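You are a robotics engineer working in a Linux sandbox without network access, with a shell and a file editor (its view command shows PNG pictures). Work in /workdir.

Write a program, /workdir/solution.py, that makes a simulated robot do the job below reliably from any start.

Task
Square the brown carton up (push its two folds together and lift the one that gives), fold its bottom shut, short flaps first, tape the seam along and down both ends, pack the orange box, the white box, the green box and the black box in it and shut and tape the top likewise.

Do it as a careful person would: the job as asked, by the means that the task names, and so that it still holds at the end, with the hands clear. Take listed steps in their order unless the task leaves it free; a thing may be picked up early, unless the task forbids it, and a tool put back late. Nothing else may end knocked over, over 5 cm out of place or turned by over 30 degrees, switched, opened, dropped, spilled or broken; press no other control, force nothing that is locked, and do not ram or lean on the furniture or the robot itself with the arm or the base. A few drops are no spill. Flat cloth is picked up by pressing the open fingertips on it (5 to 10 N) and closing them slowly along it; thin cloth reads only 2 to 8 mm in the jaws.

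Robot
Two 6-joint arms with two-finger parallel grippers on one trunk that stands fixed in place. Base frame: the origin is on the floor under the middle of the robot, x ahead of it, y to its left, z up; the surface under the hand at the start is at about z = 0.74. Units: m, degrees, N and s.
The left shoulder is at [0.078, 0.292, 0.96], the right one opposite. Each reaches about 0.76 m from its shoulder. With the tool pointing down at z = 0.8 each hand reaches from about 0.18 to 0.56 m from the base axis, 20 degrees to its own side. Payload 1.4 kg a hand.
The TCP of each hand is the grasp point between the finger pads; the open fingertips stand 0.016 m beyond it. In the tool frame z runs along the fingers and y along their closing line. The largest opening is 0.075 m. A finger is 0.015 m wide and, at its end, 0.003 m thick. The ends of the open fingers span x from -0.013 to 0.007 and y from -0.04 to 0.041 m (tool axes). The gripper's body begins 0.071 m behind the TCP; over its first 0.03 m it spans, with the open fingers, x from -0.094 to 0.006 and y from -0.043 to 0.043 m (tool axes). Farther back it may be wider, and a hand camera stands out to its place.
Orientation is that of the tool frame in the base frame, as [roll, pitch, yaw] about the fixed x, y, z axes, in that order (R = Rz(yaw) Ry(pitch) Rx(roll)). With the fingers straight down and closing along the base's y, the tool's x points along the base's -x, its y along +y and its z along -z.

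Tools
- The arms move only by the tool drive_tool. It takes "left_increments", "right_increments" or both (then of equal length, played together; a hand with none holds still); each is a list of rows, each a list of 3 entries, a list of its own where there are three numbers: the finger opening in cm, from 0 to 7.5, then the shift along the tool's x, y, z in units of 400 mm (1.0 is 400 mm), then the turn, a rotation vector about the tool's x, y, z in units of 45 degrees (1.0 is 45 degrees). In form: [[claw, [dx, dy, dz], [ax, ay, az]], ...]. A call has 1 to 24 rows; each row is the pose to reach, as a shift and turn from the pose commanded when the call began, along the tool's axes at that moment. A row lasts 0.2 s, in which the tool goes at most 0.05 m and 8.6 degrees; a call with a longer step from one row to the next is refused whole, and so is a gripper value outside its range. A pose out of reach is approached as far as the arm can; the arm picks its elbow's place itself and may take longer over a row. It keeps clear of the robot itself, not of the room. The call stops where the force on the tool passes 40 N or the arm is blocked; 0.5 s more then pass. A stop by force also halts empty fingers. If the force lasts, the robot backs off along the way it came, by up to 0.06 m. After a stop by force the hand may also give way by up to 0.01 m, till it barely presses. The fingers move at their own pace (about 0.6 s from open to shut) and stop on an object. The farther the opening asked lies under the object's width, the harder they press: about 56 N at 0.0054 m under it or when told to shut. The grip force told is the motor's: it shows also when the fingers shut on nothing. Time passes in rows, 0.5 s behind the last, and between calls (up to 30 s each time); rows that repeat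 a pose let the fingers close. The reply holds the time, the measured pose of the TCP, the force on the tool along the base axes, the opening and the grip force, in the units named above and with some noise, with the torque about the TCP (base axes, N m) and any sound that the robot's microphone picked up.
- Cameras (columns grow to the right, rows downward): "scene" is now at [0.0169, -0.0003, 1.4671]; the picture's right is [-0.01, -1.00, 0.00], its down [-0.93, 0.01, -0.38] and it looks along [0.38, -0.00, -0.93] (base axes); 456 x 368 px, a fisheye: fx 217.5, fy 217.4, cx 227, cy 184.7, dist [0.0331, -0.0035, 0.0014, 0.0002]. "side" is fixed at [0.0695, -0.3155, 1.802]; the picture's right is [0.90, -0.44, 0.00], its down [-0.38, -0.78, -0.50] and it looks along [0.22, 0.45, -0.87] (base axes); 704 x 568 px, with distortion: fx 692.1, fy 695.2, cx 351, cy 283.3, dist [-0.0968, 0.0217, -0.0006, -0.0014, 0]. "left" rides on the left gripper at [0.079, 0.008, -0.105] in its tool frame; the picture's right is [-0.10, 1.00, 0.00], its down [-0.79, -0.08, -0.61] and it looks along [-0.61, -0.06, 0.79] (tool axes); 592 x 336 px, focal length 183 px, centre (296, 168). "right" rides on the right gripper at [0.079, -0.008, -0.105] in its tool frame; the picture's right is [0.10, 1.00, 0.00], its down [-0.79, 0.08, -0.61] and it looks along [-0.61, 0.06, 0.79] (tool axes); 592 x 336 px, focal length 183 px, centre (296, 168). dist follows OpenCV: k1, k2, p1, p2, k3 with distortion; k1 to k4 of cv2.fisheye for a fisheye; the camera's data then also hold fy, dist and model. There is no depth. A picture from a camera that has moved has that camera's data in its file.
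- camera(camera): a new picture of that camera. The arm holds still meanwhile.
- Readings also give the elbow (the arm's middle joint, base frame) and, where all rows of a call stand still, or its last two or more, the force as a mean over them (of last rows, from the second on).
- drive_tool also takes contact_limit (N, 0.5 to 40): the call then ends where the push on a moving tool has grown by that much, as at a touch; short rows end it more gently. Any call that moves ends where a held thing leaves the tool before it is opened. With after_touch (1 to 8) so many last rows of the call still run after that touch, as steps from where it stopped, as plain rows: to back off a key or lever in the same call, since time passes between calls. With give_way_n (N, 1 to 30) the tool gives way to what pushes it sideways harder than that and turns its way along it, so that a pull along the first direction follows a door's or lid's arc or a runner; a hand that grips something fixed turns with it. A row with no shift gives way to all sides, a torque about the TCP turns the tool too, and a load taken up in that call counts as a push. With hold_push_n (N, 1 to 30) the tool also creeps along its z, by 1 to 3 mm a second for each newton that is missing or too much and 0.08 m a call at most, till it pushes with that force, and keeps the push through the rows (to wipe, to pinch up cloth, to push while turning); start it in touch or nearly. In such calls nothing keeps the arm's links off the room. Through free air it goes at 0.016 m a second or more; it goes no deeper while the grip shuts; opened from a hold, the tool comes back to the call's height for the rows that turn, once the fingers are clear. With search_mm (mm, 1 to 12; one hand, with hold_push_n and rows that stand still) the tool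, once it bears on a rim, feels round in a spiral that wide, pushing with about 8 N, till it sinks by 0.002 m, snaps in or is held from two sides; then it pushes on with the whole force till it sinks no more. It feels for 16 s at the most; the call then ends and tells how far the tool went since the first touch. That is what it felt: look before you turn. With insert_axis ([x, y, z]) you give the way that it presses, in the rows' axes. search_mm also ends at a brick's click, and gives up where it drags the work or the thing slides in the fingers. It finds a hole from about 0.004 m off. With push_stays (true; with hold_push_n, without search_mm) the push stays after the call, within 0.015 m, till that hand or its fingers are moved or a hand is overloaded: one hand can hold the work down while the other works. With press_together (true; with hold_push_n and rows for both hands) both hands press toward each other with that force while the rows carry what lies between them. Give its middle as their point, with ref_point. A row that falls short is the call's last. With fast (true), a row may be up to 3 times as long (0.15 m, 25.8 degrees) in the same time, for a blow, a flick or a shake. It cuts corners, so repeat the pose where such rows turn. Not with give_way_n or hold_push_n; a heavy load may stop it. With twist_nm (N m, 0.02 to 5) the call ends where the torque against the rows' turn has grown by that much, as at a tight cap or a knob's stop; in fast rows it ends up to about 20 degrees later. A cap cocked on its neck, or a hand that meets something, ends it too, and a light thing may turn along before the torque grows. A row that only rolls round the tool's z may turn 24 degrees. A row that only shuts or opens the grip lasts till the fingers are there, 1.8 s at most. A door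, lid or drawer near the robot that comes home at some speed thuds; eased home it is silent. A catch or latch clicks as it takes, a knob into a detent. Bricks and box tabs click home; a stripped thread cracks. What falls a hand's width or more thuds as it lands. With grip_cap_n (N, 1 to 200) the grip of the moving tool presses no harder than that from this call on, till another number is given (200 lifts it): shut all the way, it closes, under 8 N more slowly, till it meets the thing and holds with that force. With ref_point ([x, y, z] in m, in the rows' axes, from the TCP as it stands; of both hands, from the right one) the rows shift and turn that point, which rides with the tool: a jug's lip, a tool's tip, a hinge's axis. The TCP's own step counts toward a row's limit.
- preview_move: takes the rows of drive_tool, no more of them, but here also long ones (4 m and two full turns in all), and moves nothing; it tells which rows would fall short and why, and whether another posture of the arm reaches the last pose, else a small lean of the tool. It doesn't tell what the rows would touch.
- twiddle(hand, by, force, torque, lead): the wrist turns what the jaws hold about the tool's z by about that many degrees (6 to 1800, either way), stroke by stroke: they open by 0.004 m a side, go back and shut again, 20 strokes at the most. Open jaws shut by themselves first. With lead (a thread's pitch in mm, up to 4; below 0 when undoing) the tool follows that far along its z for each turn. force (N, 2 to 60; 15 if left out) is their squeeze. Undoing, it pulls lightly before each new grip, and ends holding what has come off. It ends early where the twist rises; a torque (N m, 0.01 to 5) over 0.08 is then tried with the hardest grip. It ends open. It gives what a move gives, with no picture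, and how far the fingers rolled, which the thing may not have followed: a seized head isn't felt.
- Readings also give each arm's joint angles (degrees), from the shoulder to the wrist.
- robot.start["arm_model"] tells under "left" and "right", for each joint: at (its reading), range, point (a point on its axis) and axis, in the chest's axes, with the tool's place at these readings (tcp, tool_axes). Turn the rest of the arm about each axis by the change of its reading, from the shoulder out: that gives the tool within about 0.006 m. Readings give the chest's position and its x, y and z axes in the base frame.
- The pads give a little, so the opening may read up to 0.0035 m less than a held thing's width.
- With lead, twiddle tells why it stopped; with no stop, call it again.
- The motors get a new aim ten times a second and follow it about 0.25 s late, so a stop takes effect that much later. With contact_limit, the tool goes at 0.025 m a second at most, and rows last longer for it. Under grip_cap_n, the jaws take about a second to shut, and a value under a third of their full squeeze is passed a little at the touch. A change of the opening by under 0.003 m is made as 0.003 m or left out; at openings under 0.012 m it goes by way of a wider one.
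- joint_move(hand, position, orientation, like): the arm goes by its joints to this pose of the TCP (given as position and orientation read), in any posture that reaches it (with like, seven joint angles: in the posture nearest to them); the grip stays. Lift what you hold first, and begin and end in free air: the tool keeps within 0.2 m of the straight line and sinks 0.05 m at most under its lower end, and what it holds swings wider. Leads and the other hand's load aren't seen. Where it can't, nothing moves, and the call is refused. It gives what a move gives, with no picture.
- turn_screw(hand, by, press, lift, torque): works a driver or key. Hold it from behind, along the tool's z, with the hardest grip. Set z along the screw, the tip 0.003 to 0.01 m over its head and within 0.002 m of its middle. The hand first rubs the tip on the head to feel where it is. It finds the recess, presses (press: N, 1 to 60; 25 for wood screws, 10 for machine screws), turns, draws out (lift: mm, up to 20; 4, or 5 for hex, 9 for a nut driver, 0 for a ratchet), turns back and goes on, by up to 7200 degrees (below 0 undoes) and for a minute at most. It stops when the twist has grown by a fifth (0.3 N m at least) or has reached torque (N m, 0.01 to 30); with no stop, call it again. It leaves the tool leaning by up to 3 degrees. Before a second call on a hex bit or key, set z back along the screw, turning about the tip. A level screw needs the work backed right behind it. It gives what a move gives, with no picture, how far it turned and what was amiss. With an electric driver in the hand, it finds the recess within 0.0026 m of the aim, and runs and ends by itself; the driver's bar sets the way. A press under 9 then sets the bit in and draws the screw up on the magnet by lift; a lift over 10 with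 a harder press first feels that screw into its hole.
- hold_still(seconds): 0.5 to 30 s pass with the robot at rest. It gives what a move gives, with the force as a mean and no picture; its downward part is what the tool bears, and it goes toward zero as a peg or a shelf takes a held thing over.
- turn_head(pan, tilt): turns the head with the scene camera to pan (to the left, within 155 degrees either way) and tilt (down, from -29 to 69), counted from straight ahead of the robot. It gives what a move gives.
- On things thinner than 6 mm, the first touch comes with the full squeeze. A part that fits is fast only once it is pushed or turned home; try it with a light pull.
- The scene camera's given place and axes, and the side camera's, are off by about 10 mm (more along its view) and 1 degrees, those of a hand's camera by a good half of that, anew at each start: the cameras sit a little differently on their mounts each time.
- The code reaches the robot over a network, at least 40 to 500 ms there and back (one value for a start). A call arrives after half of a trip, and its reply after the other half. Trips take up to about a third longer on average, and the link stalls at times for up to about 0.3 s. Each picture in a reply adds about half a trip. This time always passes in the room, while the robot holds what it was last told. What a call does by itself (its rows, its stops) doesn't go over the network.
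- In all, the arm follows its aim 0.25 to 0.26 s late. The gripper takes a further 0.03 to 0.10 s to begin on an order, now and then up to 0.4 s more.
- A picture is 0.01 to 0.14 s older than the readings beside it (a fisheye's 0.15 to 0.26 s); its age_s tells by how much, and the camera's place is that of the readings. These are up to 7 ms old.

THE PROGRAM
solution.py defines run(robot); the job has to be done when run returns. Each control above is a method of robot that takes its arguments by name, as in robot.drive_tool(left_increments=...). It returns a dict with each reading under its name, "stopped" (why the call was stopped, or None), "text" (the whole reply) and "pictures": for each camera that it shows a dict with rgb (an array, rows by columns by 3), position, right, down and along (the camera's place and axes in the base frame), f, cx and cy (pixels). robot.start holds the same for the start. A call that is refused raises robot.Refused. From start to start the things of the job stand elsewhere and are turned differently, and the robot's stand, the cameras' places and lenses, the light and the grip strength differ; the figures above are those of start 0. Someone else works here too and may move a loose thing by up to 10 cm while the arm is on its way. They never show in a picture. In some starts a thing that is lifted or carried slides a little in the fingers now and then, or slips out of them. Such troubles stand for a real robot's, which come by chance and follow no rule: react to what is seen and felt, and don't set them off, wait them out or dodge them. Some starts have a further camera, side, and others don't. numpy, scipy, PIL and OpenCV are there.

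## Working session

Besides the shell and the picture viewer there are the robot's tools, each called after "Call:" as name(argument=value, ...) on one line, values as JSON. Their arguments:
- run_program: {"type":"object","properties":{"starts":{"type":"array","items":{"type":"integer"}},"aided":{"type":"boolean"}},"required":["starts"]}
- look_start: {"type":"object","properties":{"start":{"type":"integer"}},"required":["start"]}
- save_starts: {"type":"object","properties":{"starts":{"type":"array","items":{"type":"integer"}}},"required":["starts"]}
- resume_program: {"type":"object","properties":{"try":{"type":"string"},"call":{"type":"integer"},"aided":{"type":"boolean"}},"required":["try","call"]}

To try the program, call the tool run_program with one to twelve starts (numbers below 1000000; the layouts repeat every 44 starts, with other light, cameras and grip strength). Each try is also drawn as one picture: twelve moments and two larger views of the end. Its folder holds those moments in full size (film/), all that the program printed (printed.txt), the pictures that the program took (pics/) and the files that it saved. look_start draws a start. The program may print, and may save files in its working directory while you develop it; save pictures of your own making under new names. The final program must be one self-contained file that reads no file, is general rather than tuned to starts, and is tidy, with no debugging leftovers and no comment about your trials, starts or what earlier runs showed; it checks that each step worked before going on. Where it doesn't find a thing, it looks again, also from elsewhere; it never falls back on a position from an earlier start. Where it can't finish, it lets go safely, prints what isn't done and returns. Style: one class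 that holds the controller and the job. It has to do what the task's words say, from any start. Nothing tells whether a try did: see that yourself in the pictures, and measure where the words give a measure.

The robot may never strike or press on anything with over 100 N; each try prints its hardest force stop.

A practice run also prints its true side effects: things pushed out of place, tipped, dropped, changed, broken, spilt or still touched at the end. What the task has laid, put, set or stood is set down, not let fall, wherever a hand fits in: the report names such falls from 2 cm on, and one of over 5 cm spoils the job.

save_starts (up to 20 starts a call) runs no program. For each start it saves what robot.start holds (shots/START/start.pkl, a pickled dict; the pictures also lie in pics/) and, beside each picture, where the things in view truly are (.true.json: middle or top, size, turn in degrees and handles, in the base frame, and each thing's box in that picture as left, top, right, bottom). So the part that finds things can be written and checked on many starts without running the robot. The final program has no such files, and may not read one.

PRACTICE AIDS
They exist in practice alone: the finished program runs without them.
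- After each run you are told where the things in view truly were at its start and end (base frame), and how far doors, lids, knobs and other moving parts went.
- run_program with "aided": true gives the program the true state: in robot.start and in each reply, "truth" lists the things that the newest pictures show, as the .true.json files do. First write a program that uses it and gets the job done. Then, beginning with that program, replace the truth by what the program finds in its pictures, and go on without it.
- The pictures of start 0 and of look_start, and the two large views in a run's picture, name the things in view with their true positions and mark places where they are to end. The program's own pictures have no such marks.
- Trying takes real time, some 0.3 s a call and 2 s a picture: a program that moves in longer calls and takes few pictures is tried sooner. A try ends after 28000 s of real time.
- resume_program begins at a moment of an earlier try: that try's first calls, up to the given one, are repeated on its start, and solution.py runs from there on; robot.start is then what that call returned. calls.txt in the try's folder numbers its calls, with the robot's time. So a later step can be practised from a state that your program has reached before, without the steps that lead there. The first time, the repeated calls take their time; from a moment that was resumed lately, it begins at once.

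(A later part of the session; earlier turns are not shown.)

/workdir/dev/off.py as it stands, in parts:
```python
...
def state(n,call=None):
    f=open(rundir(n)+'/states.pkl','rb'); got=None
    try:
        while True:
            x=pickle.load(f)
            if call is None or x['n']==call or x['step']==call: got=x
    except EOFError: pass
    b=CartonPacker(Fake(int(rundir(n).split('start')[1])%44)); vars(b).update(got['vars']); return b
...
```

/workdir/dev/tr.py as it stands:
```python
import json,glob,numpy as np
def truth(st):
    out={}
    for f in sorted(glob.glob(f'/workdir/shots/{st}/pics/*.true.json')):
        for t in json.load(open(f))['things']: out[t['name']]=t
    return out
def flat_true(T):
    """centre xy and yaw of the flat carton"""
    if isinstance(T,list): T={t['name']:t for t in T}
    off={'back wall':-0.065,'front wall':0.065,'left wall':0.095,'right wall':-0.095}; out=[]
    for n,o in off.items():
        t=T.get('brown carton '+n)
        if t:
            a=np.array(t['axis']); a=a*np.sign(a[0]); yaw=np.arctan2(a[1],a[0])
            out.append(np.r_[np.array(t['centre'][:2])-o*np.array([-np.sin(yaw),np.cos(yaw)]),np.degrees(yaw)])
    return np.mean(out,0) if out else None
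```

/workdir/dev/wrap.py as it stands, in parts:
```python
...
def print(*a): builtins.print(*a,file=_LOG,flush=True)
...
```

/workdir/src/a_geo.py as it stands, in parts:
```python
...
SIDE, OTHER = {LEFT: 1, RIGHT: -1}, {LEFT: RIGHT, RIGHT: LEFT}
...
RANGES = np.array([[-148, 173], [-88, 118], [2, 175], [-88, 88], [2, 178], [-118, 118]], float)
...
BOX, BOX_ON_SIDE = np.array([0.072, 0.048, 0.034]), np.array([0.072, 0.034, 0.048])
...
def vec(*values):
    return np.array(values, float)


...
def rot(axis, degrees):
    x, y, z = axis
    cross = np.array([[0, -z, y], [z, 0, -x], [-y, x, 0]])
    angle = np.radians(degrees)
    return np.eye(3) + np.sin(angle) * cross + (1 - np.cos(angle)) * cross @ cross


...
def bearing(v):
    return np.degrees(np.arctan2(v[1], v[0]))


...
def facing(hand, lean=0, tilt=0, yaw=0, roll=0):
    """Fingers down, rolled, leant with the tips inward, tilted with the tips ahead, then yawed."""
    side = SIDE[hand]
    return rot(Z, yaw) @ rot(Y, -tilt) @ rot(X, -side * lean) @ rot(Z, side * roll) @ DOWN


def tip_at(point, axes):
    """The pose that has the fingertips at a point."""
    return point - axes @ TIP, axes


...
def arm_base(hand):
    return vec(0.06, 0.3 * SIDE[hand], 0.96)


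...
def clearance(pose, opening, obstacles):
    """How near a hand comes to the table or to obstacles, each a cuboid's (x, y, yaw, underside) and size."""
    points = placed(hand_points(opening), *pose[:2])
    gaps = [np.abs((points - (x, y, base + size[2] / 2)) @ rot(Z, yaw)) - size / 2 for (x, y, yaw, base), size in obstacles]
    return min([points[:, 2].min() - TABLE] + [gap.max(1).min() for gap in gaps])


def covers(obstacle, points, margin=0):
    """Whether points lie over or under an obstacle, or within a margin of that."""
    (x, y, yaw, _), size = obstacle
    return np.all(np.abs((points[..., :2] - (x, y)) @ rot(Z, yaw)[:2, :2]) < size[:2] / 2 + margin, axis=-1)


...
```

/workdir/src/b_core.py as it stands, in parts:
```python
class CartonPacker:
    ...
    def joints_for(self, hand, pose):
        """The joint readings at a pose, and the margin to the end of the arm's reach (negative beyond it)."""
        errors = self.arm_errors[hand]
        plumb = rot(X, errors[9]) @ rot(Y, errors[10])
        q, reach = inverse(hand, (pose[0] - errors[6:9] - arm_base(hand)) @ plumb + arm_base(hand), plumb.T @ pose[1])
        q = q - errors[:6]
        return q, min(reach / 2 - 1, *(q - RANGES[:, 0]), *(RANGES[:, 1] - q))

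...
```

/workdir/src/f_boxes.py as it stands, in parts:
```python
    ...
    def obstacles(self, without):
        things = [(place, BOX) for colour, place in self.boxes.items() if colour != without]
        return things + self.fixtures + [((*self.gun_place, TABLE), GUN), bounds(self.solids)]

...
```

```bash
cd /workdir; cat src/d_makeup.py
```

```text
    # ---- Squaring the carton up and standing it on end ----

    def at_fold(self, hand, flat, inset, height, force=(0, 0), lean=25, along=0, roll=0):
        """The aim for shut fingers at their side of the flat carton; the force is given inward and upward."""
        frame, side = rot(Z, flat[2]), SIDE[hand]
        point = vec(*flat[:2], self.floor[hand] + height) + frame @ (along, side * (HALF_FLAT - inset), 0)
        return self.poke(hand, point, facing(hand, lean, 0, flat[2], roll),
                         frame @ (0, -side * force[0], force[1]), tip_on)

    def sole(self, hand):
        """The height of the lowest corner of the shut fingers."""
        position, axes = self.pose(hand)
        return position[2] - tip_on(0 * Z, axes)[0][2]

    def flank(self, flat, heights, **style):
        """Sets the shut fingers down beside the folds, feels for the table and takes them to some heights over it."""
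        def beside(gap, height=None):
            return {hand: self.at_fold(hand, flat, -gap, height or heights[hand], **style) for hand in HANDS}
        self.floor = dict.fromkeys(HANDS, TABLE)
        self.swing(**beside(0.018, 0.1))
        self.move(**beside(0.018, 0.04), hold=1)
        self.confirm_carton()
        self.settle(**beside(0.018, 0.016), tries=1)
        self.move(**beside(0.018, -0.008), step=0.004, hold=2)
        touched = {hand: self.sole(hand) + 0.001 for hand in HANDS}
        self.floor = dict(touched)
        for gap in (0.018, 0.013, 0.009, 0.006):
            self.move(**beside(gap), hold=1)
            errors = {hand: touched[hand] + heights[hand] - self.sole(hand) for hand in HANDS}
            self.floor = {hand: self.floor[hand] + 0.7 * errors[hand] for hand in HANDS}

    def shift_flat(self, flat, goal):
        """Slides the flat carton to another (x, y, yaw) between the fingertips."""
        nearest = flat[0] - HALF_FLAT * abs(np.sin(np.radians(flat[2])))
        style = dict(lean=15, along=0.085 if nearest < 0.29 else 0)

        def stage(place, inset, force, height=0.002):
            return {hand: self.at_fold(hand, place, inset, height, (force, 0), **style) for hand in HANDS}
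        self.flank(flat, dict.fromkeys(HANDS, 0.002), **style)
        self.follow([stage(flat, 0, 2), stage(flat, 0, 7)], step=0.004, hold=1)
        self.follow([stage(place, 0, 7) for place in np.linspace(flat, goal, 7)[1:]], step=0.012, hold=1)
        self.follow([stage(goal, 0, 0), stage(goal, -0.012, 0, 0.004)], step=0.006)
        self.follow([stage(goal, -0.02, 0, 0.1)])

    def open_flat(self, flat):
        """Pushes the folds together and leads the right one up, over and back to square."""
        def left(force, lean=25):
            return self.at_fold(LEFT, flat, -0.003, 0.002, (force, -0.15 * force), lean)

        def right(angle, force):
            cos, sin = np.cos(np.radians(angle)), np.sin(np.radians(angle))
            out = np.interp(angle, (30, 90, 145), (WIDTH, 0.118, 0.108))
            if angle < 90:
                return self.at_fold(RIGHT, flat, WIDTH * (1 - cos), 0.002 + WIDTH * (sin - 1) + out,
                                    (force, force * WIDTH * sin / (LENGTH + WIDTH * cos)))
            return self.at_fold(RIGHT, flat, WIDTH - 0.002 - out * cos, 0.002 + out * sin, (force * sin, force * cos))

        def lifted(force, height=0.035):
            return self.at_fold(RIGHT, flat, -0.002, height, (force, force * (height - 0.005) / 0.32))

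        self.flank(flat, {LEFT: 0.002, RIGHT: 0.005})
        self.move([left(1), left(8)], [lifted(1, 0.005), lifted(8, 0.005)], step=0.006, hold=1)
        with contextlib.suppress(Stopped):
            for forces in ((8, 12), (16, 20), (23, 27)):
                self.move([left(force) for force in forces], [lifted(force) for force in forces], step=0.008, hold=2)
        arc = ((17, 12, 25), (22, 8, 25), (35, 6, 28), (45, 4, 31), (60, 3, 35))
        self.follow([{LEFT: left(force, lean), RIGHT: right(angle, force)} for angle, force, lean in arc], step=0.01, hold=1)
        if np.linalg.norm(self.tip(LEFT) - self.tip(RIGHT)) > 0.305:
            self.move(left(4), [right(angle, 4) for angle in (40, 20, 3)], step=0.01)
            raise Failure('the carton did not open')
        self.move([left(3, 40)], [right(angle, 3) for angle in (75, 90, 100, 110)], step=0.01, hold=1)
        self.move([self.at_fold(LEFT, flat, -0.05, 0.05, lean=40), self.at_fold(LEFT, flat, -0.09, 0.2)], step=0.03)
        for angle in (120, 128, 133, 137, 141):
            self.move(right=right(angle, 3), step=0.008, hold=2)
            if angle > 130 and np.linalg.norm(self.force(RIGHT)) > 12:
                break
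        self.wait(20)
        self.move(right=[self.at_fold(RIGHT, flat, WIDTH - 0.002 - 0.097 * np.cos(angle), 0.002 + 0.097 * np.sin(angle))
                         for angle in np.radians(range(135, 69, -13))], step=0.01)
        self.move(right=self.at_fold(RIGHT, flat, 0.06, 0.2))

    def square_up(self):
        """Brings the flat carton to the middle, clear of the gun, and opens it into a tube."""
        for _ in range(3):
            flat = self.find_flat()
            goal = vec(np.clip(flat[0], 0.35, 0.43), self.gun_place[1] - 0.375, 0)
            if np.all(np.abs(flat - goal) < (0.02, 0.025, 8)):
                self.open_flat(flat)
                self.park(*HANDS)
                self.find_tube()
                self.flat = None
                return
            self.shift_flat(flat, goal)
            self.park(*HANDS)
        raise Failure('the flat carton could not be brought to the middle')

    def find_tube(self):
        """The (x, y, yaw) of the opened carton, which either lies on its side or stands on its flaps."""
        return self.seek_carton('opened carton', [functools.partial(lying, fold=90), on_flaps],
                                ((*self.spot[:2], 0), 0.14, 36), ((*self.spot[:2], 0), 0.24, 90))

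    def find_carton(self, stance, *states):
        """The (centre, axes) of the carton standing on_flaps or upright, with its upper flaps in one of some states."""
        shapes = [functools.partial(stance, upper=flaps) for flaps in states]
        x, y, yaw = self.seek_carton('standing carton', shapes, (self.spot, 0.14, 36), (self.spot, 0.24, 90))
        return frame_of(self.solids, yaw)

    def place_carton(self, stance, *states):
        """The same, after bringing the carton to its spot if it stands too far off that."""
        for _ in range(4):
            centre, frame = self.find_carton(stance, *states)
            place = vec(*centre[:2], bearing(frame[:, 0]))
            if np.all(np.abs(place - self.spot) < (0.022, 0.022, 6)):
                return centre, frame
            crosswise = vec(0, 0, 90 * round((place[2] - 8) / 90))
            self.slide_carton(place - crosswise, self.spot - crosswise, LENGTH if crosswise.any() else WIDTH,
                              centre[2] - TABLE + 0.025)
        raise Failure('the carton could not be brought to its spot')

    def slide_carton(self, start, goal, width, height):
        """Takes the carton by two opposite walls from one (x, y, yaw) toward another, just clear of the mat."""
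        start, goal = vec(*start, width), vec(*goal[:2], np.clip(goal[2], -45, 61), width)
        along = np.clip(0.35 - start[0] + width / 2 * abs(np.sin(np.radians(start[2]))), 0, 0.03)
        self.pinch(start, along, height)
        self.follow([self.at_walls(place, along, height + 0.012, force=5) for place in np.linspace(start, goal, 5)]
                    + [self.at_walls(goal, along, height - 0.002, force=5)], step=0.008, hold=1)
        self.unpinch(goal)

    def flap_hold(self, yaw, tilt):
        """The right hand's axes on the right long flap of a carton whose seam has some yaw."""
        return facing(RIGHT, 20, tilt, yaw - 90, -90)

    def stand_up(self):
        """Lifts the lying tube by its upper bottom flap, so that it hangs bottom up, and stands it on its spot."""
        (x, y, yaw), spot = self.find_tube(), self.spot
        if self.shape is on_flaps:
            return
        if not 0.33 < x < 0.47 or yaw > 15:
            self.slide_carton((x, y, yaw), (0.39, spot[1], 0), LENGTH, 0.07)
            x, y, yaw = self.find_tube()
        frame = rot(Z, yaw)
        grasp = vec(x, y, TABLE + 0.006 + WIDTH) + frame @ (0.025 - HINGES[0] - FLAP, -0.01, 0)
        axes = self.flap_hold(yaw + 90, 50)
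        before = grasp - 0.03 * axes[:, 2]
        self.swing(right=(before + 0.07 * Z, axes, OPEN))
        self.move(right=(before, axes), step=0.02, hold=1)
        self.confirm_carton()
        self.move(right=(grasp, axes), step=0.02, hold=1)
        rise = frame @ (0.01, 0, 0.034)
        self.move(right=[(grasp + rise * share, axes, OPEN * (1 - share)) for share in np.arange(1, 7) / 6], hold=3)
        if self.opening(RIGHT) < 0.002:
            raise Failure('the flap was missed')
        start, end = (grasp + rise) * (1, 1, 0), vec(*spot[:2], 0) + rot(Z, spot[2]) @ (0.012, -WIDTH / 2 - 0.003, 0)
        way = ((0, 0, 0.965, 45), (0.15, 0, 1.0, 30), (0.45, 0.2, 1.005, 12), (0.85, 0.7, 0.99, -3), (1, 1, 0.975, -9))
        self.move(right=[(start + (end - start) * share + height * Z, self.flap_hold(np.interp(turn, (0, 1), (yaw + 90, spot[2])), tilt))
                         for share, turn, height, tilt in way], step=0.02, hold=1)
        self.move(right=(end + 0.954 * Z, self.flap_hold(spot[2], -9)), step=0.004, hold=2)
        self.grip(RIGHT, 4)
        self.move(right=self.shifted(RIGHT, -0.07 * self.aim[RIGHT][1][:, 2]))
        self.park(RIGHT)
        self.find_carton(on_flaps, ALL_UP)

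    def at_walls(self, walls, x, z, gap=0, force=0, twists=(0, 0)):
        """The aims for both hands' shut fingers on two opposite walls, given by their (x, y, yaw, distance)."""
        frame = rot(Z, walls[2])
        return {hand: self.poke(hand, vec(*walls[:2], TABLE) + frame @ (x, side * (walls[3] / 2 + 0.008 + gap), z),
                                rot(frame[:, 1], twist) @ facing(hand, 42, 15, np.clip(walls[2], -20, 30) + 20 * side),
                                frame @ (0, -side * force, 0.06 * force))
                for (hand, side), twist in zip(SIDE.items(), twists)}

    def pinch(self, walls, x, z):
        """Takes the carton between the fingertips, some way along its walls and over the table."""
        self.swing(**self.at_walls(walls, x, 0.2, 0.04))
        self.move(**self.at_walls(walls, x, z, 0.025), hold=1)
        self.confirm_carton()
        self.settle(**self.at_walls(walls, x, z, 0.008))
        self.follow([self.at_walls(walls, x, z, force=force) for force in (1, 5)], step=0.004, hold=1)

    def unpinch(self, walls):
        x, _, z = ((self.tip(LEFT) + self.tip(RIGHT)) / 2 - (*walls[:2], TABLE)) @ rot(Z, walls[2])
        self.follow([self.at_walls(walls, x, z + rise, gap, force) for rise, gap, force in
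                     ((-0.001, 0, 1), (0, 0.012, 0), (0.02, 0.04, 0))], step=0.008)
        self.follow([self.at_walls(walls, x, 0.22, 0.05)])
        self.park(*HANDS)

    def find_stance(self):
        """Tells how the carton with its taped bottom stands: on_flaps, on_end or upright."""
        def find(view):
            (place, score), (_, on_end_score) = (fit_carton(view, stance, self.spot, 0.18, 36) for stance in (upright, on_end))
            if max(score, on_end_score) < 0.7:
                return None
            if on_end_score > score - 0.15:
                return on_end
            return on_flaps if tape_cover(view, frame_of(on_flaps(*place), place[2]), SEAM) > 0.6 else upright
        return self.seek('standing carton', find)

    def roll_over(self, stance):
        """Pinches the long walls off centre, lifts till the carton swings round, and rolls it onto its bottom."""
        back, inward, half = 0.024, 0.034, LENGTH / 2 + CARD
        radius = np.hypot(half + back, inward + HINGES[0] + CARD / 2)
        x, z = (-back, HINGES[0] + FLAP - inward) if stance is on_flaps else (-inward, half + back)
        centre, frame = self.find_carton(stance, SHUT if stance is on_flaps else ALL_UP)
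        start, walls = vec(*centre[:2], bearing(frame[:, 0]), WIDTH), vec(*self.spot + 0.012 * X, WIDTH)
        self.pinch(start, x, z)
        for share in (0.35, 0.65, 1):
            self.follow([self.at_walls(start, x + 0.02 * share, z + (radius + 0.035 - z) * share, force=5)], step=0.01, hold=1)
        # Twisting the fingertips against each other frees the carton from their friction.
        self.follow([self.at_walls(walls, -half - 0.005, radius + 0.035, force=5, twists=twists)
                     for twists in ((0, 0), (-12, 24), (24, -12), (24, 24))], step=0.015, hold=8)

        def rolled(angles):
            return [self.at_walls(walls, radius * np.sin(np.radians(angle)) - half, radius * np.cos(np.radians(angle)),
                                  force=5, twists=[np.interp(angle, (20, 45), (24, 0))] * 2) for angle in angles]
        self.follow([self.at_walls(walls, -half - 0.005, radius + 0.01, force=5, twists=(24, 24)),
                     *rolled(range(15, 44, 7))], step=0.008)
        with contextlib.suppress(Stopped):
            self.follow(rolled(range(48, 69, 5)), step=0.003, contact_limit=10)
        self.unpinch(walls)

    def turn_over(self):
        if (stance := self.find_stance()) is not upright:
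            self.roll_over(stance)
            if self.find_stance() is not upright:
                raise Failure('the carton did not turn over')

    # ---- Flaps ----

    def at_flap(self, hand, carton, wall, angle, axes, force=0, out=0.05, off=0.003, along=0, across=0):
        """The aim for a fingertip that presses on the outside of an upper flap, folded in by an angle."""
        centre, frame = carton
        normal = frame @ rot(Z, 90 * wall) @ -Y
        hinge = centre + normal * ((WIDTH, LENGTH)[wall % 2] + CARD) / 2 + HINGES[wall] * Z
        fold = rot(np.cross(Z, normal), -angle)
        point = hinge + fold @ (out * Z + off * normal) + along * frame[:, wall % 2]
        return self.poke(hand, point, axes, across * frame[:, 1] - force * fold @ normal)

    def at_short_flap(self, hand, carton, angle, force=0, out=None, **where):
        """The left hand works on the far short flap and the right one on the near one, their pushes head on."""
        wall, leans, roll = (1, (25, 15, -2), 0) if hand == LEFT else (3, (28, 18, 1), -10)
        axes = facing(hand, np.interp(angle, (100, 135, 165), leans), 12.5, bearing(-carton[1][:, 1]), roll)
        out = out or np.interp(angle, (100, 135), (0.05, 0.04))
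        return self.at_flap(hand, carton, wall, angle, axes, force, out, along=0.02, **where)

    def at_long_flap(self, hand, carton, angle, force=0, out=0.048, off=0.004, **where):
        wall, tilt, skew = (2, np.interp(angle, (10, 60), (15, 6)), 0) if hand == LEFT else (0, 15, -10)
        axes = facing(hand, np.interp(angle, (10, 90), (65, 42)), tilt, bearing(carton[1][:, 0]) + skew)
        return self.at_flap(hand, carton, wall, angle, axes, force, out, off, 0.008, **where)

    def push_short_flaps(self, stage, seconds):
        """Folds both short flaps at once through stage(angle, force), and holds them at the end."""
        self.swing(**stage(0, out=0.11, off=0.035))
        self.move(**stage(0, off=0.02), hold=1)
        self.confirm_carton()
        self.settle(**stage(0, off=0.009))
        self.follow([stage(angle, np.interp(angle, (0, 25, 120, 165), (0, 2.5, 2.5, 4.5))) for angle in range(0, 166, 15)],
                    step=0.007, hold=1)
        self.wait(seconds)

    def true_up(self):
        """Pushes the standing tube's sharp corners together till it is square; tells where it then stands."""
        def stage(gap, z=0.01):
            return {hand: self.poke(hand, centre + frame @ (side * (LENGTH / 2 + CARD + gap), -side * across, z),
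                                    facing(hand, 32, 12, bearing(-frame[:, 1]), -35 * (hand == RIGHT)), -0.5 * side * frame[:, 0],
                                    functools.partial(tip_on, normal=side * frame[:, 0])) for hand, side in SIDE.items()}
        for depth in (0.003, 0.005, 0.007, 0.009):
            centre, frame = self.place_carton(on_flaps, ALL_UP, HALF_IN, SHORT_IN)
            if abs(self.skew) < 4.5:
                return centre, frame
            across = 0.05 * np.sign(self.skew)
            self.swing(**stage(0.035, 0.15))
            self.move(**stage(0.025), hold=1)
            self.confirm_carton()
            self.settle(**stage(0.016))
            self.move(**stage(-depth), step=0.003, hold=1)
            self.follow([stage(0.025), stage(0.035, 0.15)], step=0.02)
            self.park(*HANDS)
        raise Failure('the carton stays out of square')

    def fold_short_flaps(self):
        """Folds both short bottom flaps in, and far enough down that they stay level."""
        carton = self.true_up()

        def stage(*push, **where):
            return {hand: self.at_short_flap(hand, carton, *push, **where) for hand in HANDS}
        self.push_short_flaps(stage, 3)
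        self.follow([stage(angle) for angle in range(150, 59, -15)], step=0.012)
        self.move(**stage(60, out=0.07, off=0.09))
        self.park(*HANDS)

    def reach_long_flaps(self, carton, *hands):
        def stage(**where):
            return {hand: self.at_long_flap(hand, carton, 0, **where) for hand in hands}
        self.swing(**stage(out=0.13, off=0.05))
        self.move(**stage(off=0.035), hold=1)
        if hands == HANDS:
            self.confirm_carton()
        self.settle(**stage(off=0.018), tolerance=0.002)

    def push_long_flap(self, hand, carton, steadying):
        """Folds a long flap flat; steadying(across) aims the other hand, which takes up the sideways push."""
        for group in (((-10, 0), (0, 1), (10, 4), (20, 6)), ((30, 6), (45, 5)), ((60, 5), (75, 5), (90, 5))):
            self.follow([{hand: self.at_long_flap(hand, carton, angle, force, 0.05),
                          OTHER[hand]: steadying(force * np.cos(np.radians(angle)))} for angle, force in group],
                        step=0.006, hold=1)
            if np.linalg.norm(self.pose(hand)[0] - self.at_long_flap(hand, carton, group[-1][0], 0, 0.05)[0]) > 0.02:
                raise Failure('a long flap did not fold')

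    def fold_long_flaps(self, carton, steadying, retreat):
        """Folds the left long flap while the right hand steadies the carton, holds it down, and folds the right one."""
        def holding(rise, across=0):
            return self.at_long_flap(LEFT, carton, 90, 12, 0.05, 0.004 + rise, across=-across)
        self.push_long_flap(LEFT, carton, steadying)
        rise = self.bear_down(LEFT, holding, 14)
        self.move(right=retreat, step=0.012)
        self.reach_long_flaps(carton, RIGHT)
        self.push_long_flap(RIGHT, carton, functools.partial(holding, rise))
        self.wait(8)
        self.follow([{hand: self.at_long_flap(hand, carton, angle) for hand in HANDS} for angle in (90, 75, 60, 45, 30)],
                    step=0.01)
        self.move(**{hand: self.at_long_flap(hand, carton, 30, out=0.09, off=0.05) for hand in HANDS})
        self.park(*HANDS)

    def fold_bottom(self):
        self.fold_short_flaps()
        carton = self.place_carton(on_flaps, SHORT_IN)
        self.reach_long_flaps(carton, *HANDS)
        self.fold_long_flaps(carton, lambda across: self.at_long_flap(RIGHT, carton, 3.5 * across - 8, across, 0.038),
                             self.at_long_flap(RIGHT, carton, 0, off=0.035))

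    def fold_top(self):
        """The boxes stop the near short flap from taking a set, so the right hand holds it down for the first long flap."""
        carton = self.place_carton(upright, ALL_UP, HALF_IN, (0, 95, 0, 60))
        far = functools.partial(self.at_short_flap, LEFT, carton)

        def near(angle, force=0, out=0.05, **where):
            tilt = np.interp(angle, (30, 90), (45, 32)) - np.interp(out, (0.05, 0.11), (0, 14))
            axes = facing(RIGHT, 0, tilt, bearing(carton[1][:, 0]) + 12)
            return self.at_flap(RIGHT, carton, 3, min(angle, 95), axes, force, out, along=-0.022, **where)

        def holding(rise, across=0):
            return near(95, 10, off=0.003 + rise, across=across)
        self.push_short_flaps(lambda *push, **where: {LEFT: far(*push, **where), RIGHT: near(*push, **where)}, 4)
        self.move([far(angle) for angle in range(150, 59, -15)], step=0.012)
        self.move(far(60, out=0.07, off=0.09))
        rise = self.bear_down(RIGHT, holding, 16)
        self.reach_long_flaps(carton, LEFT)
        self.fold_long_flaps(carton, functools.partial(holding, rise),
                             [near(95), near(90, off=0.03), near(90, out=0.02, off=0.11)])
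```

```bash
cd /workdir; cat src/e_tape.py
```

```text
    # ---- The tape gun. A hold is the pose of the left hand in the gun's frame. ----

    TAPING_HOLD = (vec(-0.062, -0.017, 0), rot(X, 180))
    SHIFTING_HOLDS = [(vec(-0.085, -0.017, 0.002), rot(Z, turn) @ rot(Y, -tilt) @ DOWN)
                      for turn, tilt in ((0, 0), (180, 0), (0, 15), (180, 15), (0, 30), (0, 42))]
    LID_PUSH = 7

    def find_gun(self):
        def find(view):
            for guess, reach, turn in ((self.gun_place, 0.14, 30), ((0.44, 0.2, 0), 0.36, 180)):
                for shape in (gun_lying, gun_overturned):
                    if guess is not None and (found := locate(view, shape, 'red', guess, reach, turn))[1] > 0.55:
                        return found[0], shape
            return None
        self.gun_place, self.gun_shape = self.seek('tape gun', find)

    def at_lying_gun(self, place, hold, rise=0):
        frame = rot(Z, place[2])
        return vec(*place[:2], TABLE + GUN[2] / 2 + rise) + frame @ hold[0], frame @ hold[1]

    def holds_gun(self):
        return self.claw[LEFT] == 0 and abs(self.opening(LEFT) - 0.022) < 0.005

    def grasp_gun(self, hold):
        """Grips the lying gun, after a last look at it from close by."""
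        middle, axes = self.at_lying_gun(self.gun_place, (vec(-0.04, -0.01, 0), hold[1]))
        self.swing((*self.reaching(LEFT, lambda axes: (middle - 0.16 * axes[:, 2], axes), axes, 2), 6), hold=2)
        view = self.look(LEFT)
        self.gun_place, [(points, matched)] = fit_outline(lambda x: (self.gun_shape(*x), [view]), self.gun_place,
                                                          (0.01, 0.01, 4), 'red', (14, 6, 3))
        if matched < 0.5 * max(points, 30):
            raise Failure('the tape gun is not where it was')
        position, axes = self.at_lying_gun(self.gun_place, hold)
        self.move((position - 0.05 * axes[:, 2], axes))
        self.settle((position, axes))
        self.grip(LEFT, 0, grip_cap_n=200)
        if not self.holds_gun():
            raise Failure('the tape gun was missed')
        self.gun_hold, self.burden[LEFT] = hold, (GUN_WEIGHT * Z, (GUN_MIDDLE - hold[0]) @ hold[1])

    def slipped(self, slip):
        """The taping hold after the gun has slid along and across the fingers and turned between them."""
        grasp, axes = self.TAPING_HOLD
        return grasp + (slip[0], 0, slip[1]), rot(Y, slip[2]) @ axes

    def held_gun(self, view, slip):
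        """The gun's solids, in the frame of a picture from the hand that holds it."""
        (position, axes), (grasp, grasp_axes) = view['hand'], self.slipped(slip)
        return gun_solids(position - axes @ grasp_axes.T @ grasp, axes @ grasp_axes.T)

    def see_slip(self, earlier):
        """The gun's slip since an earlier picture of the hand's camera, told by how far its edges have moved."""
        spread, solids = vec(0.005, 0.004, 3), self.held_gun(earlier, np.zeros(3))
        earlier['clear'] = unhidden(earlier, [placed(solid, *earlier['hand']) for solid in hand_solids(0.022)[:3]])
        weights, normals = outline(earlier, solids)
        pixels, *moved = (project(earlier, weights @ np.concatenate(self.held_gun(earlier, slip)))
                          for slip in (np.zeros(3), *np.diag(spread)))
        before, after = (find_edges(dict(earlier, rgb=view['rgb']), pixels, normals, 'red', 40)
                         for view in (earlier, self.look(LEFT)))
        found = ~np.isnan(after - before)
        slopes, shifts = np.sum((moved - pixels) * normals, axis=2).T[found], (after - before)[found]
        slip = np.zeros(3)
        for tolerance in (20, 10, 5, 2, 1):
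            trust = 0.05 / (1 + ((slopes @ slip - shifts) / tolerance) ** 2)
            slip = np.linalg.solve(slopes.T * trust @ slopes + np.eye(3), slopes.T * trust @ shifts)
        return slip * spread

    def release_gun(self, position, axes):
        """Sets the gun down from just over the mat and takes the hand away."""
        self.settle((position + 0.015 * Z, axes), tolerance=0.002, tries=2)
        self.move((position - 0.003 * Z, axes), step=0.004, hold=1)
        self.burden[LEFT] = None
        self.move((position, axes), hold=2)
        self.grip(LEFT, 6, grip_cap_n=200)
        self.move([(position - 0.05 * axes[:, 2], axes), (position - 0.05 * axes[:, 2] + 0.06 * Z, axes)])
        self.park(LEFT)

    def plan_shift(self, goal):
        """The best (cost, hold, poses) for taking the lying gun to a goal, or as far toward it as the arm can."""
        plans = []
        for (rank, hold), laps in itertools.product(enumerate(self.SHIFTING_HOLDS), (0, -360, 360)):
            (start, axes), (end, _) = (self.at_lying_gun(place, hold) for place in (self.gun_place, goal))
            turn = wrap(goal[2] - self.gun_place[2], 360) + laps
            way = [(start + (end - start) * share, rot(Z, turn * share) @ axes) for share in np.linspace(0, 1, 13)]
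            poses = list(itertools.takewhile(lambda pose: self.margin(LEFT, pose) > 3, way))
            if len(poses) > 1 and abs(turn) < 270 and clearance(way[0], 0.06, [bounds(self.solids)]) > 0.003:
                plans.append((abs(turn) / 100 + rank / 10 + (len(way) - len(poses)) / 3, hold, poses))
        if not plans:
            raise Failure('the tape gun is out of reach')
        return cheapest(plans)

    def right_gun(self):
        """Lifts the overturned gun by its end in a loose grip till it hangs, and lays it down the other way round."""
        def at(x, z, tilt):
            return vec(x, y, TABLE + z), facing(LEFT, 0, tilt)
        self.grasp_gun((vec(-0.112, -0.017, -0.006), rot(Y, -36) @ DOWN))
        (x, y, _), length = self.aim[LEFT][0], 0.286
        self.burden[LEFT] = GUN_WEIGHT / 2 * Z, 0 * Z
        self.grip(LEFT, 0, grip_cap_n=10)
        self.move([at(0.44 + (x - 0.44) * np.cos(angle), 0.025 + length * np.sin(angle), 36 + 10 * angle)
                   for angle in np.radians(range(10, 91, 10))], step=0.015, hold=4)
        self.grip(LEFT, 0, grip_cap_n=200)
        way = [at(0.325 + length * np.sin(angle), 0.008 + 0.021 * np.sin(angle) + length * np.cos(angle), 32 - 4.5 * angle)
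               for angle in np.radians(range(20, 91, 10))]
        self.move([(way[0][0] + 0.025 * Z, way[0][1]), way[0]], step=0.01)
        self.grip(LEFT, 0, grip_cap_n=10)
        self.move(way[:-1], step=0.015)
        self.release_gun(*way[-1])
        self.gun_place = vec(0.48, y, 180)

    def shift_gun(self, goal):
        """Takes the gun, just clear of the mat, to some (x, y, yaw); if it lies by the carton, to the left first."""
        for _ in range(8):
            self.find_gun()
            x, y, yaw = self.gun_place
            aim = goal if self.gun_shape is gun_lying else vec(0.46, self.gun_home[1], 0)
            if np.hypot(x - aim[0], y - aim[1]) > 0.02 or abs(wrap(yaw - aim[2], 360)) > 8:
                _, hold, poses = self.plan_shift(vec(x, aim[1], yaw) if y < self.spot[1] + 0.17 else aim)
                self.grasp_gun(hold)
                self.move([(position + 0.015 * Z, axes) for position, axes in poses], step=0.012)
                self.release_gun(*poses[-1])
                self.gun_place = vec(*placed(-hold[0] @ hold[1], *poses[-1])[:2], bearing((poses[-1][1] @ hold[1].T)[:, 0]))
            elif self.gun_shape is gun_overturned:
                self.right_gun()
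            else:
                return
        raise Failure('the tape gun could not be brought to its place')

    def carry_gun(self, by_way_of, goal):
        """Turns the gun evenly to a pose of the hand, while its roller goes there by way of some point."""
        (start, axes), roller = self.aim[LEFT], self.roller_in_hand()
        points = np.array([placed(roller, start, axes), by_way_of, placed(roller, *goal)])
        poses = []
        for share in np.linspace(0, 1, 11)[1:]:
            turning = axes @ turned(turn_between(axes, goal[1]) * share)
            poses.append(([np.interp(share, (0, 0.6, 1), values) for values in points.T] - turning @ roller, turning))
        self.move(poses, step=0.03, hold=1)

    def put_gun_down(self):
        """Lays the gun back where it was taken from, passing to the left of the carton."""
        pose = self.at_lying_gun(self.gun_place, self.gun_hold)
        height = max(placed(self.roller_in_hand(), *self.aim[LEFT])[2] - 0.05, TABLE + 0.07)
        self.carry_gun(vec(0.38, self.spot[1] + 0.19, height), (pose[0] + 0.03 * Z, pose[1]))
        self.release_gun(*pose)

    # ---- Taping ----

    def roller_in_hand(self):
        return (ROLLER - self.gun_hold[0]) @ self.gun_hold[1]

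    def roller(self, carton):
        """Where the roller is in the carton's frame."""
        return (placed(self.roller_in_hand(), *self.pose(LEFT)) - carton[0]) @ carton[1]

    def at_seam(self, carton, point, lean, force=0 * Z):
        """The left hand's aim for the roller at a point of the carton's frame, with the gun leaning ahead."""
        (centre, frame), (grasp, axes) = carton, self.gun_hold
        gun = frame @ rot(Y, lean) @ np.c_[-Z, -X, Y]
        pose = centre + frame @ point + gun @ (grasp - ROLLER), gun @ axes
        return self.pushing(LEFT, pose, frame @ force, self.roller_in_hand())

    def on_lid(self, carton, x, y, height, force=0, lean=41):
        """The aim for the right hand's shut fingers, their sloping backs lying across the seam and pressing down."""
        centre, frame = carton
        point = centre + frame @ (x, y, HINGES[0] + CARD / 2 + height)
        return (*self.reaching(RIGHT, lambda axes: self.pushing(RIGHT, tip_on(point, axes), -force * Z),
                               facing(RIGHT, lean, 6, bearing(frame[:, 0]), 90), 3), 0)

    def hold_flaps(self, carton):
        """Presses both long flaps down on the far half of the seam."""
        lid = functools.partial(self.on_lid, carton, 0.062)
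        self.swing(right=lid(0.024, 0.085))
        self.settle(right=lid(0.024, 0.05), tries=2)
        self.confirm_carton()
        self.move(right=[lid(0.024, 0.036, 2), lid(0.022, 0.02, 7), lid(0.019, 0.008, 10)], step=0.008)
        self.bear_down(RIGHT, lambda rise: lid(0.018, rise, 12), 13)

    def brace(self, carton):
        """Takes the right hand off the seam and presses on the carton beside it."""
        lid = functools.partial(self.on_lid, carton, 0.01, -0.052, lean=38)
        self.move(right=[self.on_lid(carton, *place) for place in (
            (0.062, 0.018, 0), (0.066, 0.01, 0.025, 0, 46), (0.05, -0.052, 0.025, 0, 46))], step=0.015)
        self.settle(right=lid(0.012), tries=2)
        self.move(right=lid(0), step=0.006)
        self.bear_down(RIGHT, lambda rise: lid(rise, 12), 12)

    def draw(self, carton, x, z, ahead=0, down=0):
        """Aims the roller at a point of the seam's plane with some force; tells the (x, z) that it has got to."""
        self.steer -= 0.6 * self.roller(carton)[1]
        lean = np.interp(x, (-0.04, 0.08), (15, 42))
        self.move(self.at_seam(carton, vec(x, self.steer, z), lean, vec(ahead, 0, -down)), step=0.008, hold=1)
        x, y, z = self.roller(carton)
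        if abs(y) > 0.025:
            raise Failure('the roller left the seam')
        return x, z

    def draw_on_lid(self, carton, x):
        """Draws the roller to some x and adjusts its push on the lid; tells the height that it is at."""
        z = self.draw(carton, x, ROLLER_WAY[1], down=self.press)[1]
        self.press = np.clip(self.press + 0.35 * (self.LID_PUSH - GUN_WEIGHT - self.force(LEFT)[2]), 5, 12)
        return z

    def start_tape(self, carton):
        """Sticks the tape on the near end and draws it up, round the edge and a third of the way along."""
        end, top = ROLLER_WAY
        self.move([self.at_seam(carton, vec(-0.13, *place), 15) for place in ((0.025, 0.07), (0, -0.005))], step=0.025)
        self.settle(self.at_seam(carton, vec(-end - 0.012, 0, 0), 15))
        self.steer = 0
        self.draw(carton, -end, 0, 2)
        wall = np.median([self.draw(carton, -end, height, 5)[0] for height in np.arange(0, 0.04, 0.009)])
        for height in np.arange(0.04, top + 0.028, 0.004):
            if self.draw(carton, -end, height, 3.3 + 100 * max(height - top, 0))[0] > wall + 0.013:
                break
        else:
            raise Failure('the roller is caught at the near end')
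        self.steer, self.press = 0, self.LID_PUSH
        for x in np.linspace(wall + 0.018, -0.04, 5):
            if self.draw_on_lid(carton, x) < top - 0.022:
                raise Failure('the roller fell back off the lid')

    def finish_tape(self, carton):
        """Draws the tape on to the far edge and down that end."""
        end, top = ROLLER_WAY
        lid = np.median([self.draw_on_lid(carton, x) for x in np.linspace(self.roller(carton)[0], 0.08, 7)[1:]])
        for x in np.arange(0.085, end + 0.036, 0.005):
            x, z = self.draw(carton, x, top, down=self.press - 1)
            if x > end - 0.01 and (lid - z) / 0.005 - self.force(LEFT)[2] / 6 > 1.25:
                break
        else:
            raise Failure('the roller is caught at the far end')
        self.draw(carton, end + 0.002, lid - 0.022)
        self.draw(carton, end, lid - 0.022, -2.5, 0.5)
        for height in np.linspace(lid - 0.022, 0.008, 4):
            self.heard = ''
            self.draw(carton, end, height, -5, 0.5)

    def cut_tape(self, carton):
        """Rocks the gun back till its blade parts the tape, and takes both hands away."""
        lean = 42
        while 'snap' not in self.heard and lean > 26:
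            lean -= 4
            self.move(self.at_seam(carton, vec(ROLLER_WAY[0], self.steer, 0.008), lean, -4 * X), hold=1)
        self.move([self.at_seam(carton, vec(*point), lean) for *point, lean in (
            (0.135, 0, 0.008, lean), (0.15, 0, 0.03, 24), (0.16, 0, 0.06, 15), (0.15, 0.05, 0.075, 10),
            (0.11, 0.125, 0.06, 10))], step=0.015)
        self.move(right=self.on_lid(carton, 0.01, -0.07, 0.07))
        self.park(RIGHT)

    def inspect_tape(self, stance):
        """Looks at the lid and at both ends for the tape."""
        centre, frame = carton = self.find_carton(stance, SHUT)
        yaw, end = bearing(frame[:, 0]), LENGTH / 2 + CARD
        covers = [tape_cover(self.look('scene'), carton, SEAM)]
        poses = {LEFT: (centre + frame @ (0.18, 0.09, 0.062), facing(LEFT, 33, -10, yaw, -140), OPEN),
                 RIGHT: (centre + frame @ (-0.088, -0.086, 0.076), facing(RIGHT, 30, 33, yaw, 34), OPEN)}
        raised = {hand: (position + 0.05 * Z, *rest) for hand, (position, *rest) in poses.items()}
        self.swing(**raised)
        self.move(**poses, hold=2)
        for hand in HANDS:
            covers.append(tape_cover(self.look(hand), carton, [(SIDE[hand] * end, z) for z in np.linspace(0.036, 0.014, 8)]))
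        self.move(**raised)
        self.park(*HANDS)
        if min(covers) < 0.85:
            self.taped = None
            raise Failure('the tape does not cover the seam and both ends')

    def tape_seam(self, stance):
        """Tapes the seam on top of the carton, along and down both ends.

        The gun is first turned on the mat, since the far end needs a hold that its place of rest doesn't allow.
        """
        if self.taped is not stance:
            self.shift_gun(vec(0.41, max(self.gun_home[1] - 0.065, self.spot[1] + 0.29), -105))
            self.hold_flaps(self.place_carton(stance, CREASED, SHUT))
            carton = self.find_carton(stance, SHUT)
            self.grasp_gun(self.TAPING_HOLD)
            at_first = dict(self.look(LEFT), hand=self.pose(LEFT))
            self.move([self.shifted(LEFT, height * Z) for height in (0.01, 0.03)], step=0.02)
            self.carry_gun(placed(vec(-0.03, 0.135, 0.085), *carton), self.at_seam(carton, vec(-0.125, 0.03, 0.085), 15))
            self.gun_hold = self.slipped(self.see_slip(at_first))
            self.start_tape(carton)
            self.brace(carton)
            self.finish_tape(carton)
            self.taped = stance
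            self.cut_tape(carton)
            self.put_gun_down()
        self.inspect_tape(stance)
```

```bash
cd /workdir; cat > /tmp/a1.py <<'E'
exec(open('/workdir/dev/off.py').read())
b=state((83,22))
print(b.boxes, b.fixtures, b.flat, b.gun_place)
print(b.arm_errors)
x,y,yaw,base=b.boxes['white']
obst=b.obstacles('white')
for hand in HANDS:
  pivot, side = arm_base(hand) * (1, 1, 0), SIDE[hand]
  way = vec(x, y, 0) - pivot
  print(hand,np.linalg.norm(way),bearing(way))
  for sweep in (10,6):
    end = pivot + rot(Z, -side * sweep) @ way
    gain = np.linalg.norm(way) - np.linalg.norm((end - arm_base(OTHER[hand]))[:2])
    print(' sweep',sweep,'gain',gain,[bool(covers(o, np.linspace(pivot + way, end, 4)[1:], 0.045).any()) for o in obst])
    for beyond in (0.008,0.002,-0.004):
      for tilt in range(52,76,4):
        out, poses = np.abs(rot(Z, yaw - bearing(way))[1]) @ BOX / 2 + 0.008, []
        for turn, gap in [(0, 0.012), *((turn, 0) for turn in np.linspace(0, sweep, 4)), (sweep, 0.012)]:
            heading = bearing(way) - side * turn
            point = pivot + rot(Z, heading) @ (np.linalg.norm(way) + beyond, side * (out + gap), base + 0.018)
            poses.append((*tip_at(point, facing(hand, 0, tilt, heading - 5 * side, 90)), 0))
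        q = np.array([b.joints_for(hand, pose)[0] for pose in [(poses[0][0] + 0.052 * Z, poses[0][1]), *poses]])
        print('   ',beyond,tilt,'q3',q[:,2].min().round(1),'margin',min((q - RANGES[:, 0]).min(), (RANGES[:, 1] - q).min()).round(1),'gap',round(min(clearance(p,0,obst) for p in poses),4))
E
python3 /tmp/a1.py
```

```text
{'orange': array([ 0.41, -0.35,  0.  ,  0.74]), 'white': array([ 0.7299,  0.0104, 64.7514,  0.74  ]), 'green': array([ 0.41, -0.43,  0.  ,  0.74]), 'black': array([ 0.41, -0.51,  0.  ,  0.74])} [((np.float64(1.00532821648517), np.float64(0.059577613458326566), np.float64(-1.983513836419695), 0.74), array([0.4  , 0.435, 0.4  ])), ((-0.335, 0, 0, 0.83), array([1.  , 1.  , 0.08])), ((np.float64(0.7459439560857568), np.float64(-0.3777107536966301), np.float64(-2.0), 0.74), array([0.006, 0.19 , 0.042])), ((np.float64(0.6572107536966301), np.float64(-0.28255604391424316), np.float64(88.0), 0.74), array([0.006, 0.19 , 0.042])), ((np.float64(0.5620560439142432), np.float64(-0.3712892463033699), np.float64(178.0), 0.74), array([0.006, 0.19 , 0.042])), ((np.float64(0.65078924630337), np.float64(-0.46644395608575684), np.float64(268.0), 0.74), array([0.006, 0.19 , 0.042]))] [ 0.4003 -0.0741  8.043 ] [ 0.533  0.29  12.   ]
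{'left': array([-0.0153,  0.5116,  1.3139, -2.7112, -0.5402, -0.6488, -0.0043,  0.0036,  0.006 ,  0.3464, -0.5982]), 'right': array([ 0.1739,  0.3684,  0.4909, -1.1926,  2.1931, -0.4969, -0.0048,  0.0052,  0.0004, -0.2838, -0.7101])}
left 0.7297974098595819 -23.37543707149143
 sweep 10 gain 0.08883685144251185 [False, False, False, False, False, False, False, False, False, False, False]
    0.008 52 q3 12.4 margin 10.4 gap 0.0156
    0.008 56 q3 12.4 margin 10.4 gap 0.0155
    0.008 60 q3 12.4 margin 10.4 gap 0.0147
    0.008 64 q3 12.4 margin 10.4 gap 0.0081
    0.008 68 q3 24.5 margin 21.5 gap 0.0016
    0.008 72 q3 28.1 margin 21.2 gap -0.0048
    0.002 52 q3 12.4 margin 10.4 gap 0.0156
    0.002 56 q3 12.4 margin 10.4 gap 0.0155
    0.002 60 q3 12.4 margin 10.4 gap 0.0147
    0.002 64 q3 28.3 margin 25.1 gap 0.0081
    0.002 68 q3 33.4 margin 25.7 gap 0.0016
    0.002 72 q3 35.6 margin 24.7 gap -0.0048
    -0.004 52 q3 12.4 margin 10.4 gap 0.0156
    -0.004 56 q3 12.4 margin 10.4 gap 0.0155
    -0.004 60 q3 28.8 margin 26.8 gap 0.0147
    -0.004 64 q3 35.8 margin 28.7 gap 0.0081
    -0.004 68 q3 39.5 margin 28.5 gap 0.0016
    -0.004 72 q3 41.2 margin 27.3 gap -0.0048
 sweep 6 gain 0.04934238386950962 [False, False, False, False, False, False, False, False, False, False, False]
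    0.008 52 q3 12.4 margin 10.4 gap 0.0156
    0.008 56 q3 12.4 margin 10.4 gap 0.0155
    0.008 60 q3 12.4 margin 10.4 gap 0.0147
    0.008 64 q3 12.4 margin 10.4 gap 0.0081
    0.008 68 q3 24.8 margin 21.6 gap 0.0016
    0.008 72 q3 28.3 margin 21.3 gap -0.0048
    0.002 52 q3 12.4 margin 10.4 gap 0.0156
    0.002 56 q3 12.4 margin 10.4 gap 0.0155
    0.002 60 q3 12.4 margin 10.4 gap 0.0147
    0.002 64 q3 28.5 margin 25.2 gap 0.0081
    0.002 68 q3 33.6 margin 25.7 gap 0.0016
    0.002 72 q3 35.7 margin 24.7 gap -0.0048
    -0.004 52 q3 12.4 margin 10.4 gap 0.0156
    -0.004 56 q3 12.4 margin 10.4 gap 0.0155
    -0.004 60 q3 29.0 margin 27.0 gap 0.0147
    -0.004 64 q3 35.9 margin 28.7 gap 0.0081
    -0.004 68 q3 39.7 margin 28.5 gap 0.0016
    -0.004 72 q3 41.3 margin 27.3 gap -0.0048
right 0.7383385749837648 24.86430167722389
 sweep 10 gain 0.10693390701821182 [False, False, False, False, False, False, False, False, False, False, False]
    0.008 52 q3 13.3 margin 11.3 gap 0.0156
    0.008 56 q3 13.3 margin 11.3 gap 0.0155
    0.008 60 q3 13.3 margin 11.3 gap 0.0147
    0.008 64 q3 13.3 margin 11.3 gap 0.0081
    0.008 68 q3 13.3 margin 11.3 gap 0.0016
    0.008 72 q3 13.3 margin 11.3 gap -0.0048
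    0.002 52 q3 13.3 margin 11.3 gap 0.0156
    0.002 56 q3 13.3 margin 11.3 gap 0.0155
    0.002 60 q3 13.3 margin 11.3 gap 0.0147
    0.002 64 q3 13.3 margin 11.3 gap 0.0081
    0.002 68 q3 24.5 margin 21.4 gap 0.0016
    0.002 72 q3 28.6 margin 21.4 gap -0.0048
    -0.004 52 q3 13.3 margin 11.3 gap 0.0156
    -0.004 56 q3 13.3 margin 11.3 gap 0.0155
    -0.004 60 q3 13.3 margin 11.3 gap 0.0147
    -0.004 64 q3 28.1 margin 25.0 gap 0.0081
    -0.004 68 q3 33.8 margin 25.8 gap 0.0016
    -0.004 72 q3 36.2 margin 24.9 gap -0.0048
 sweep 6 gain 0.06705857608876709 [False, False, False, False, False, False, False, False, False, False, False]
    0.008 52 q3 13.3 margin 11.3 gap 0.0156
    0.008 56 q3 13.3 margin 11.3 gap 0.0155
    0.008 60 q3 13.3 margin 11.3 gap 0.0147
    0.008 64 q3 13.3 margin 11.3 gap 0.0081
    0.008 68 q3 13.3 margin 11.3 gap 0.0016
    0.008 72 q3 13.3 margin 11.3 gap -0.0048
    0.002 52 q3 13.3 margin 11.3 gap 0.0156
    0.002 56 q3 13.3 margin 11.3 gap 0.0155
    0.002 60 q3 13.3 margin 11.3 gap 0.0147
    0.002 64 q3 13.3 margin 11.3 gap 0.0081
    0.002 68 q3 24.5 margin 21.4 gap 0.0016
    0.002 72 q3 28.6 margin 21.4 gap -0.0048
    -0.004 52 q3 13.3 margin 11.3 gap 0.0156
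    -0.004 56 q3 13.3 margin 11.3 gap 0.0155
    -0.004 60 q3 13.3 margin 11.3 gap 0.0147
    -0.004 64 q3 28.1 margin 25.0 gap 0.0081
    -0.004 68 q3 33.8 margin 25.8 gap 0.0016
    -0.004 72 q3 36.2 margin 24.9 gap -0.0048
```

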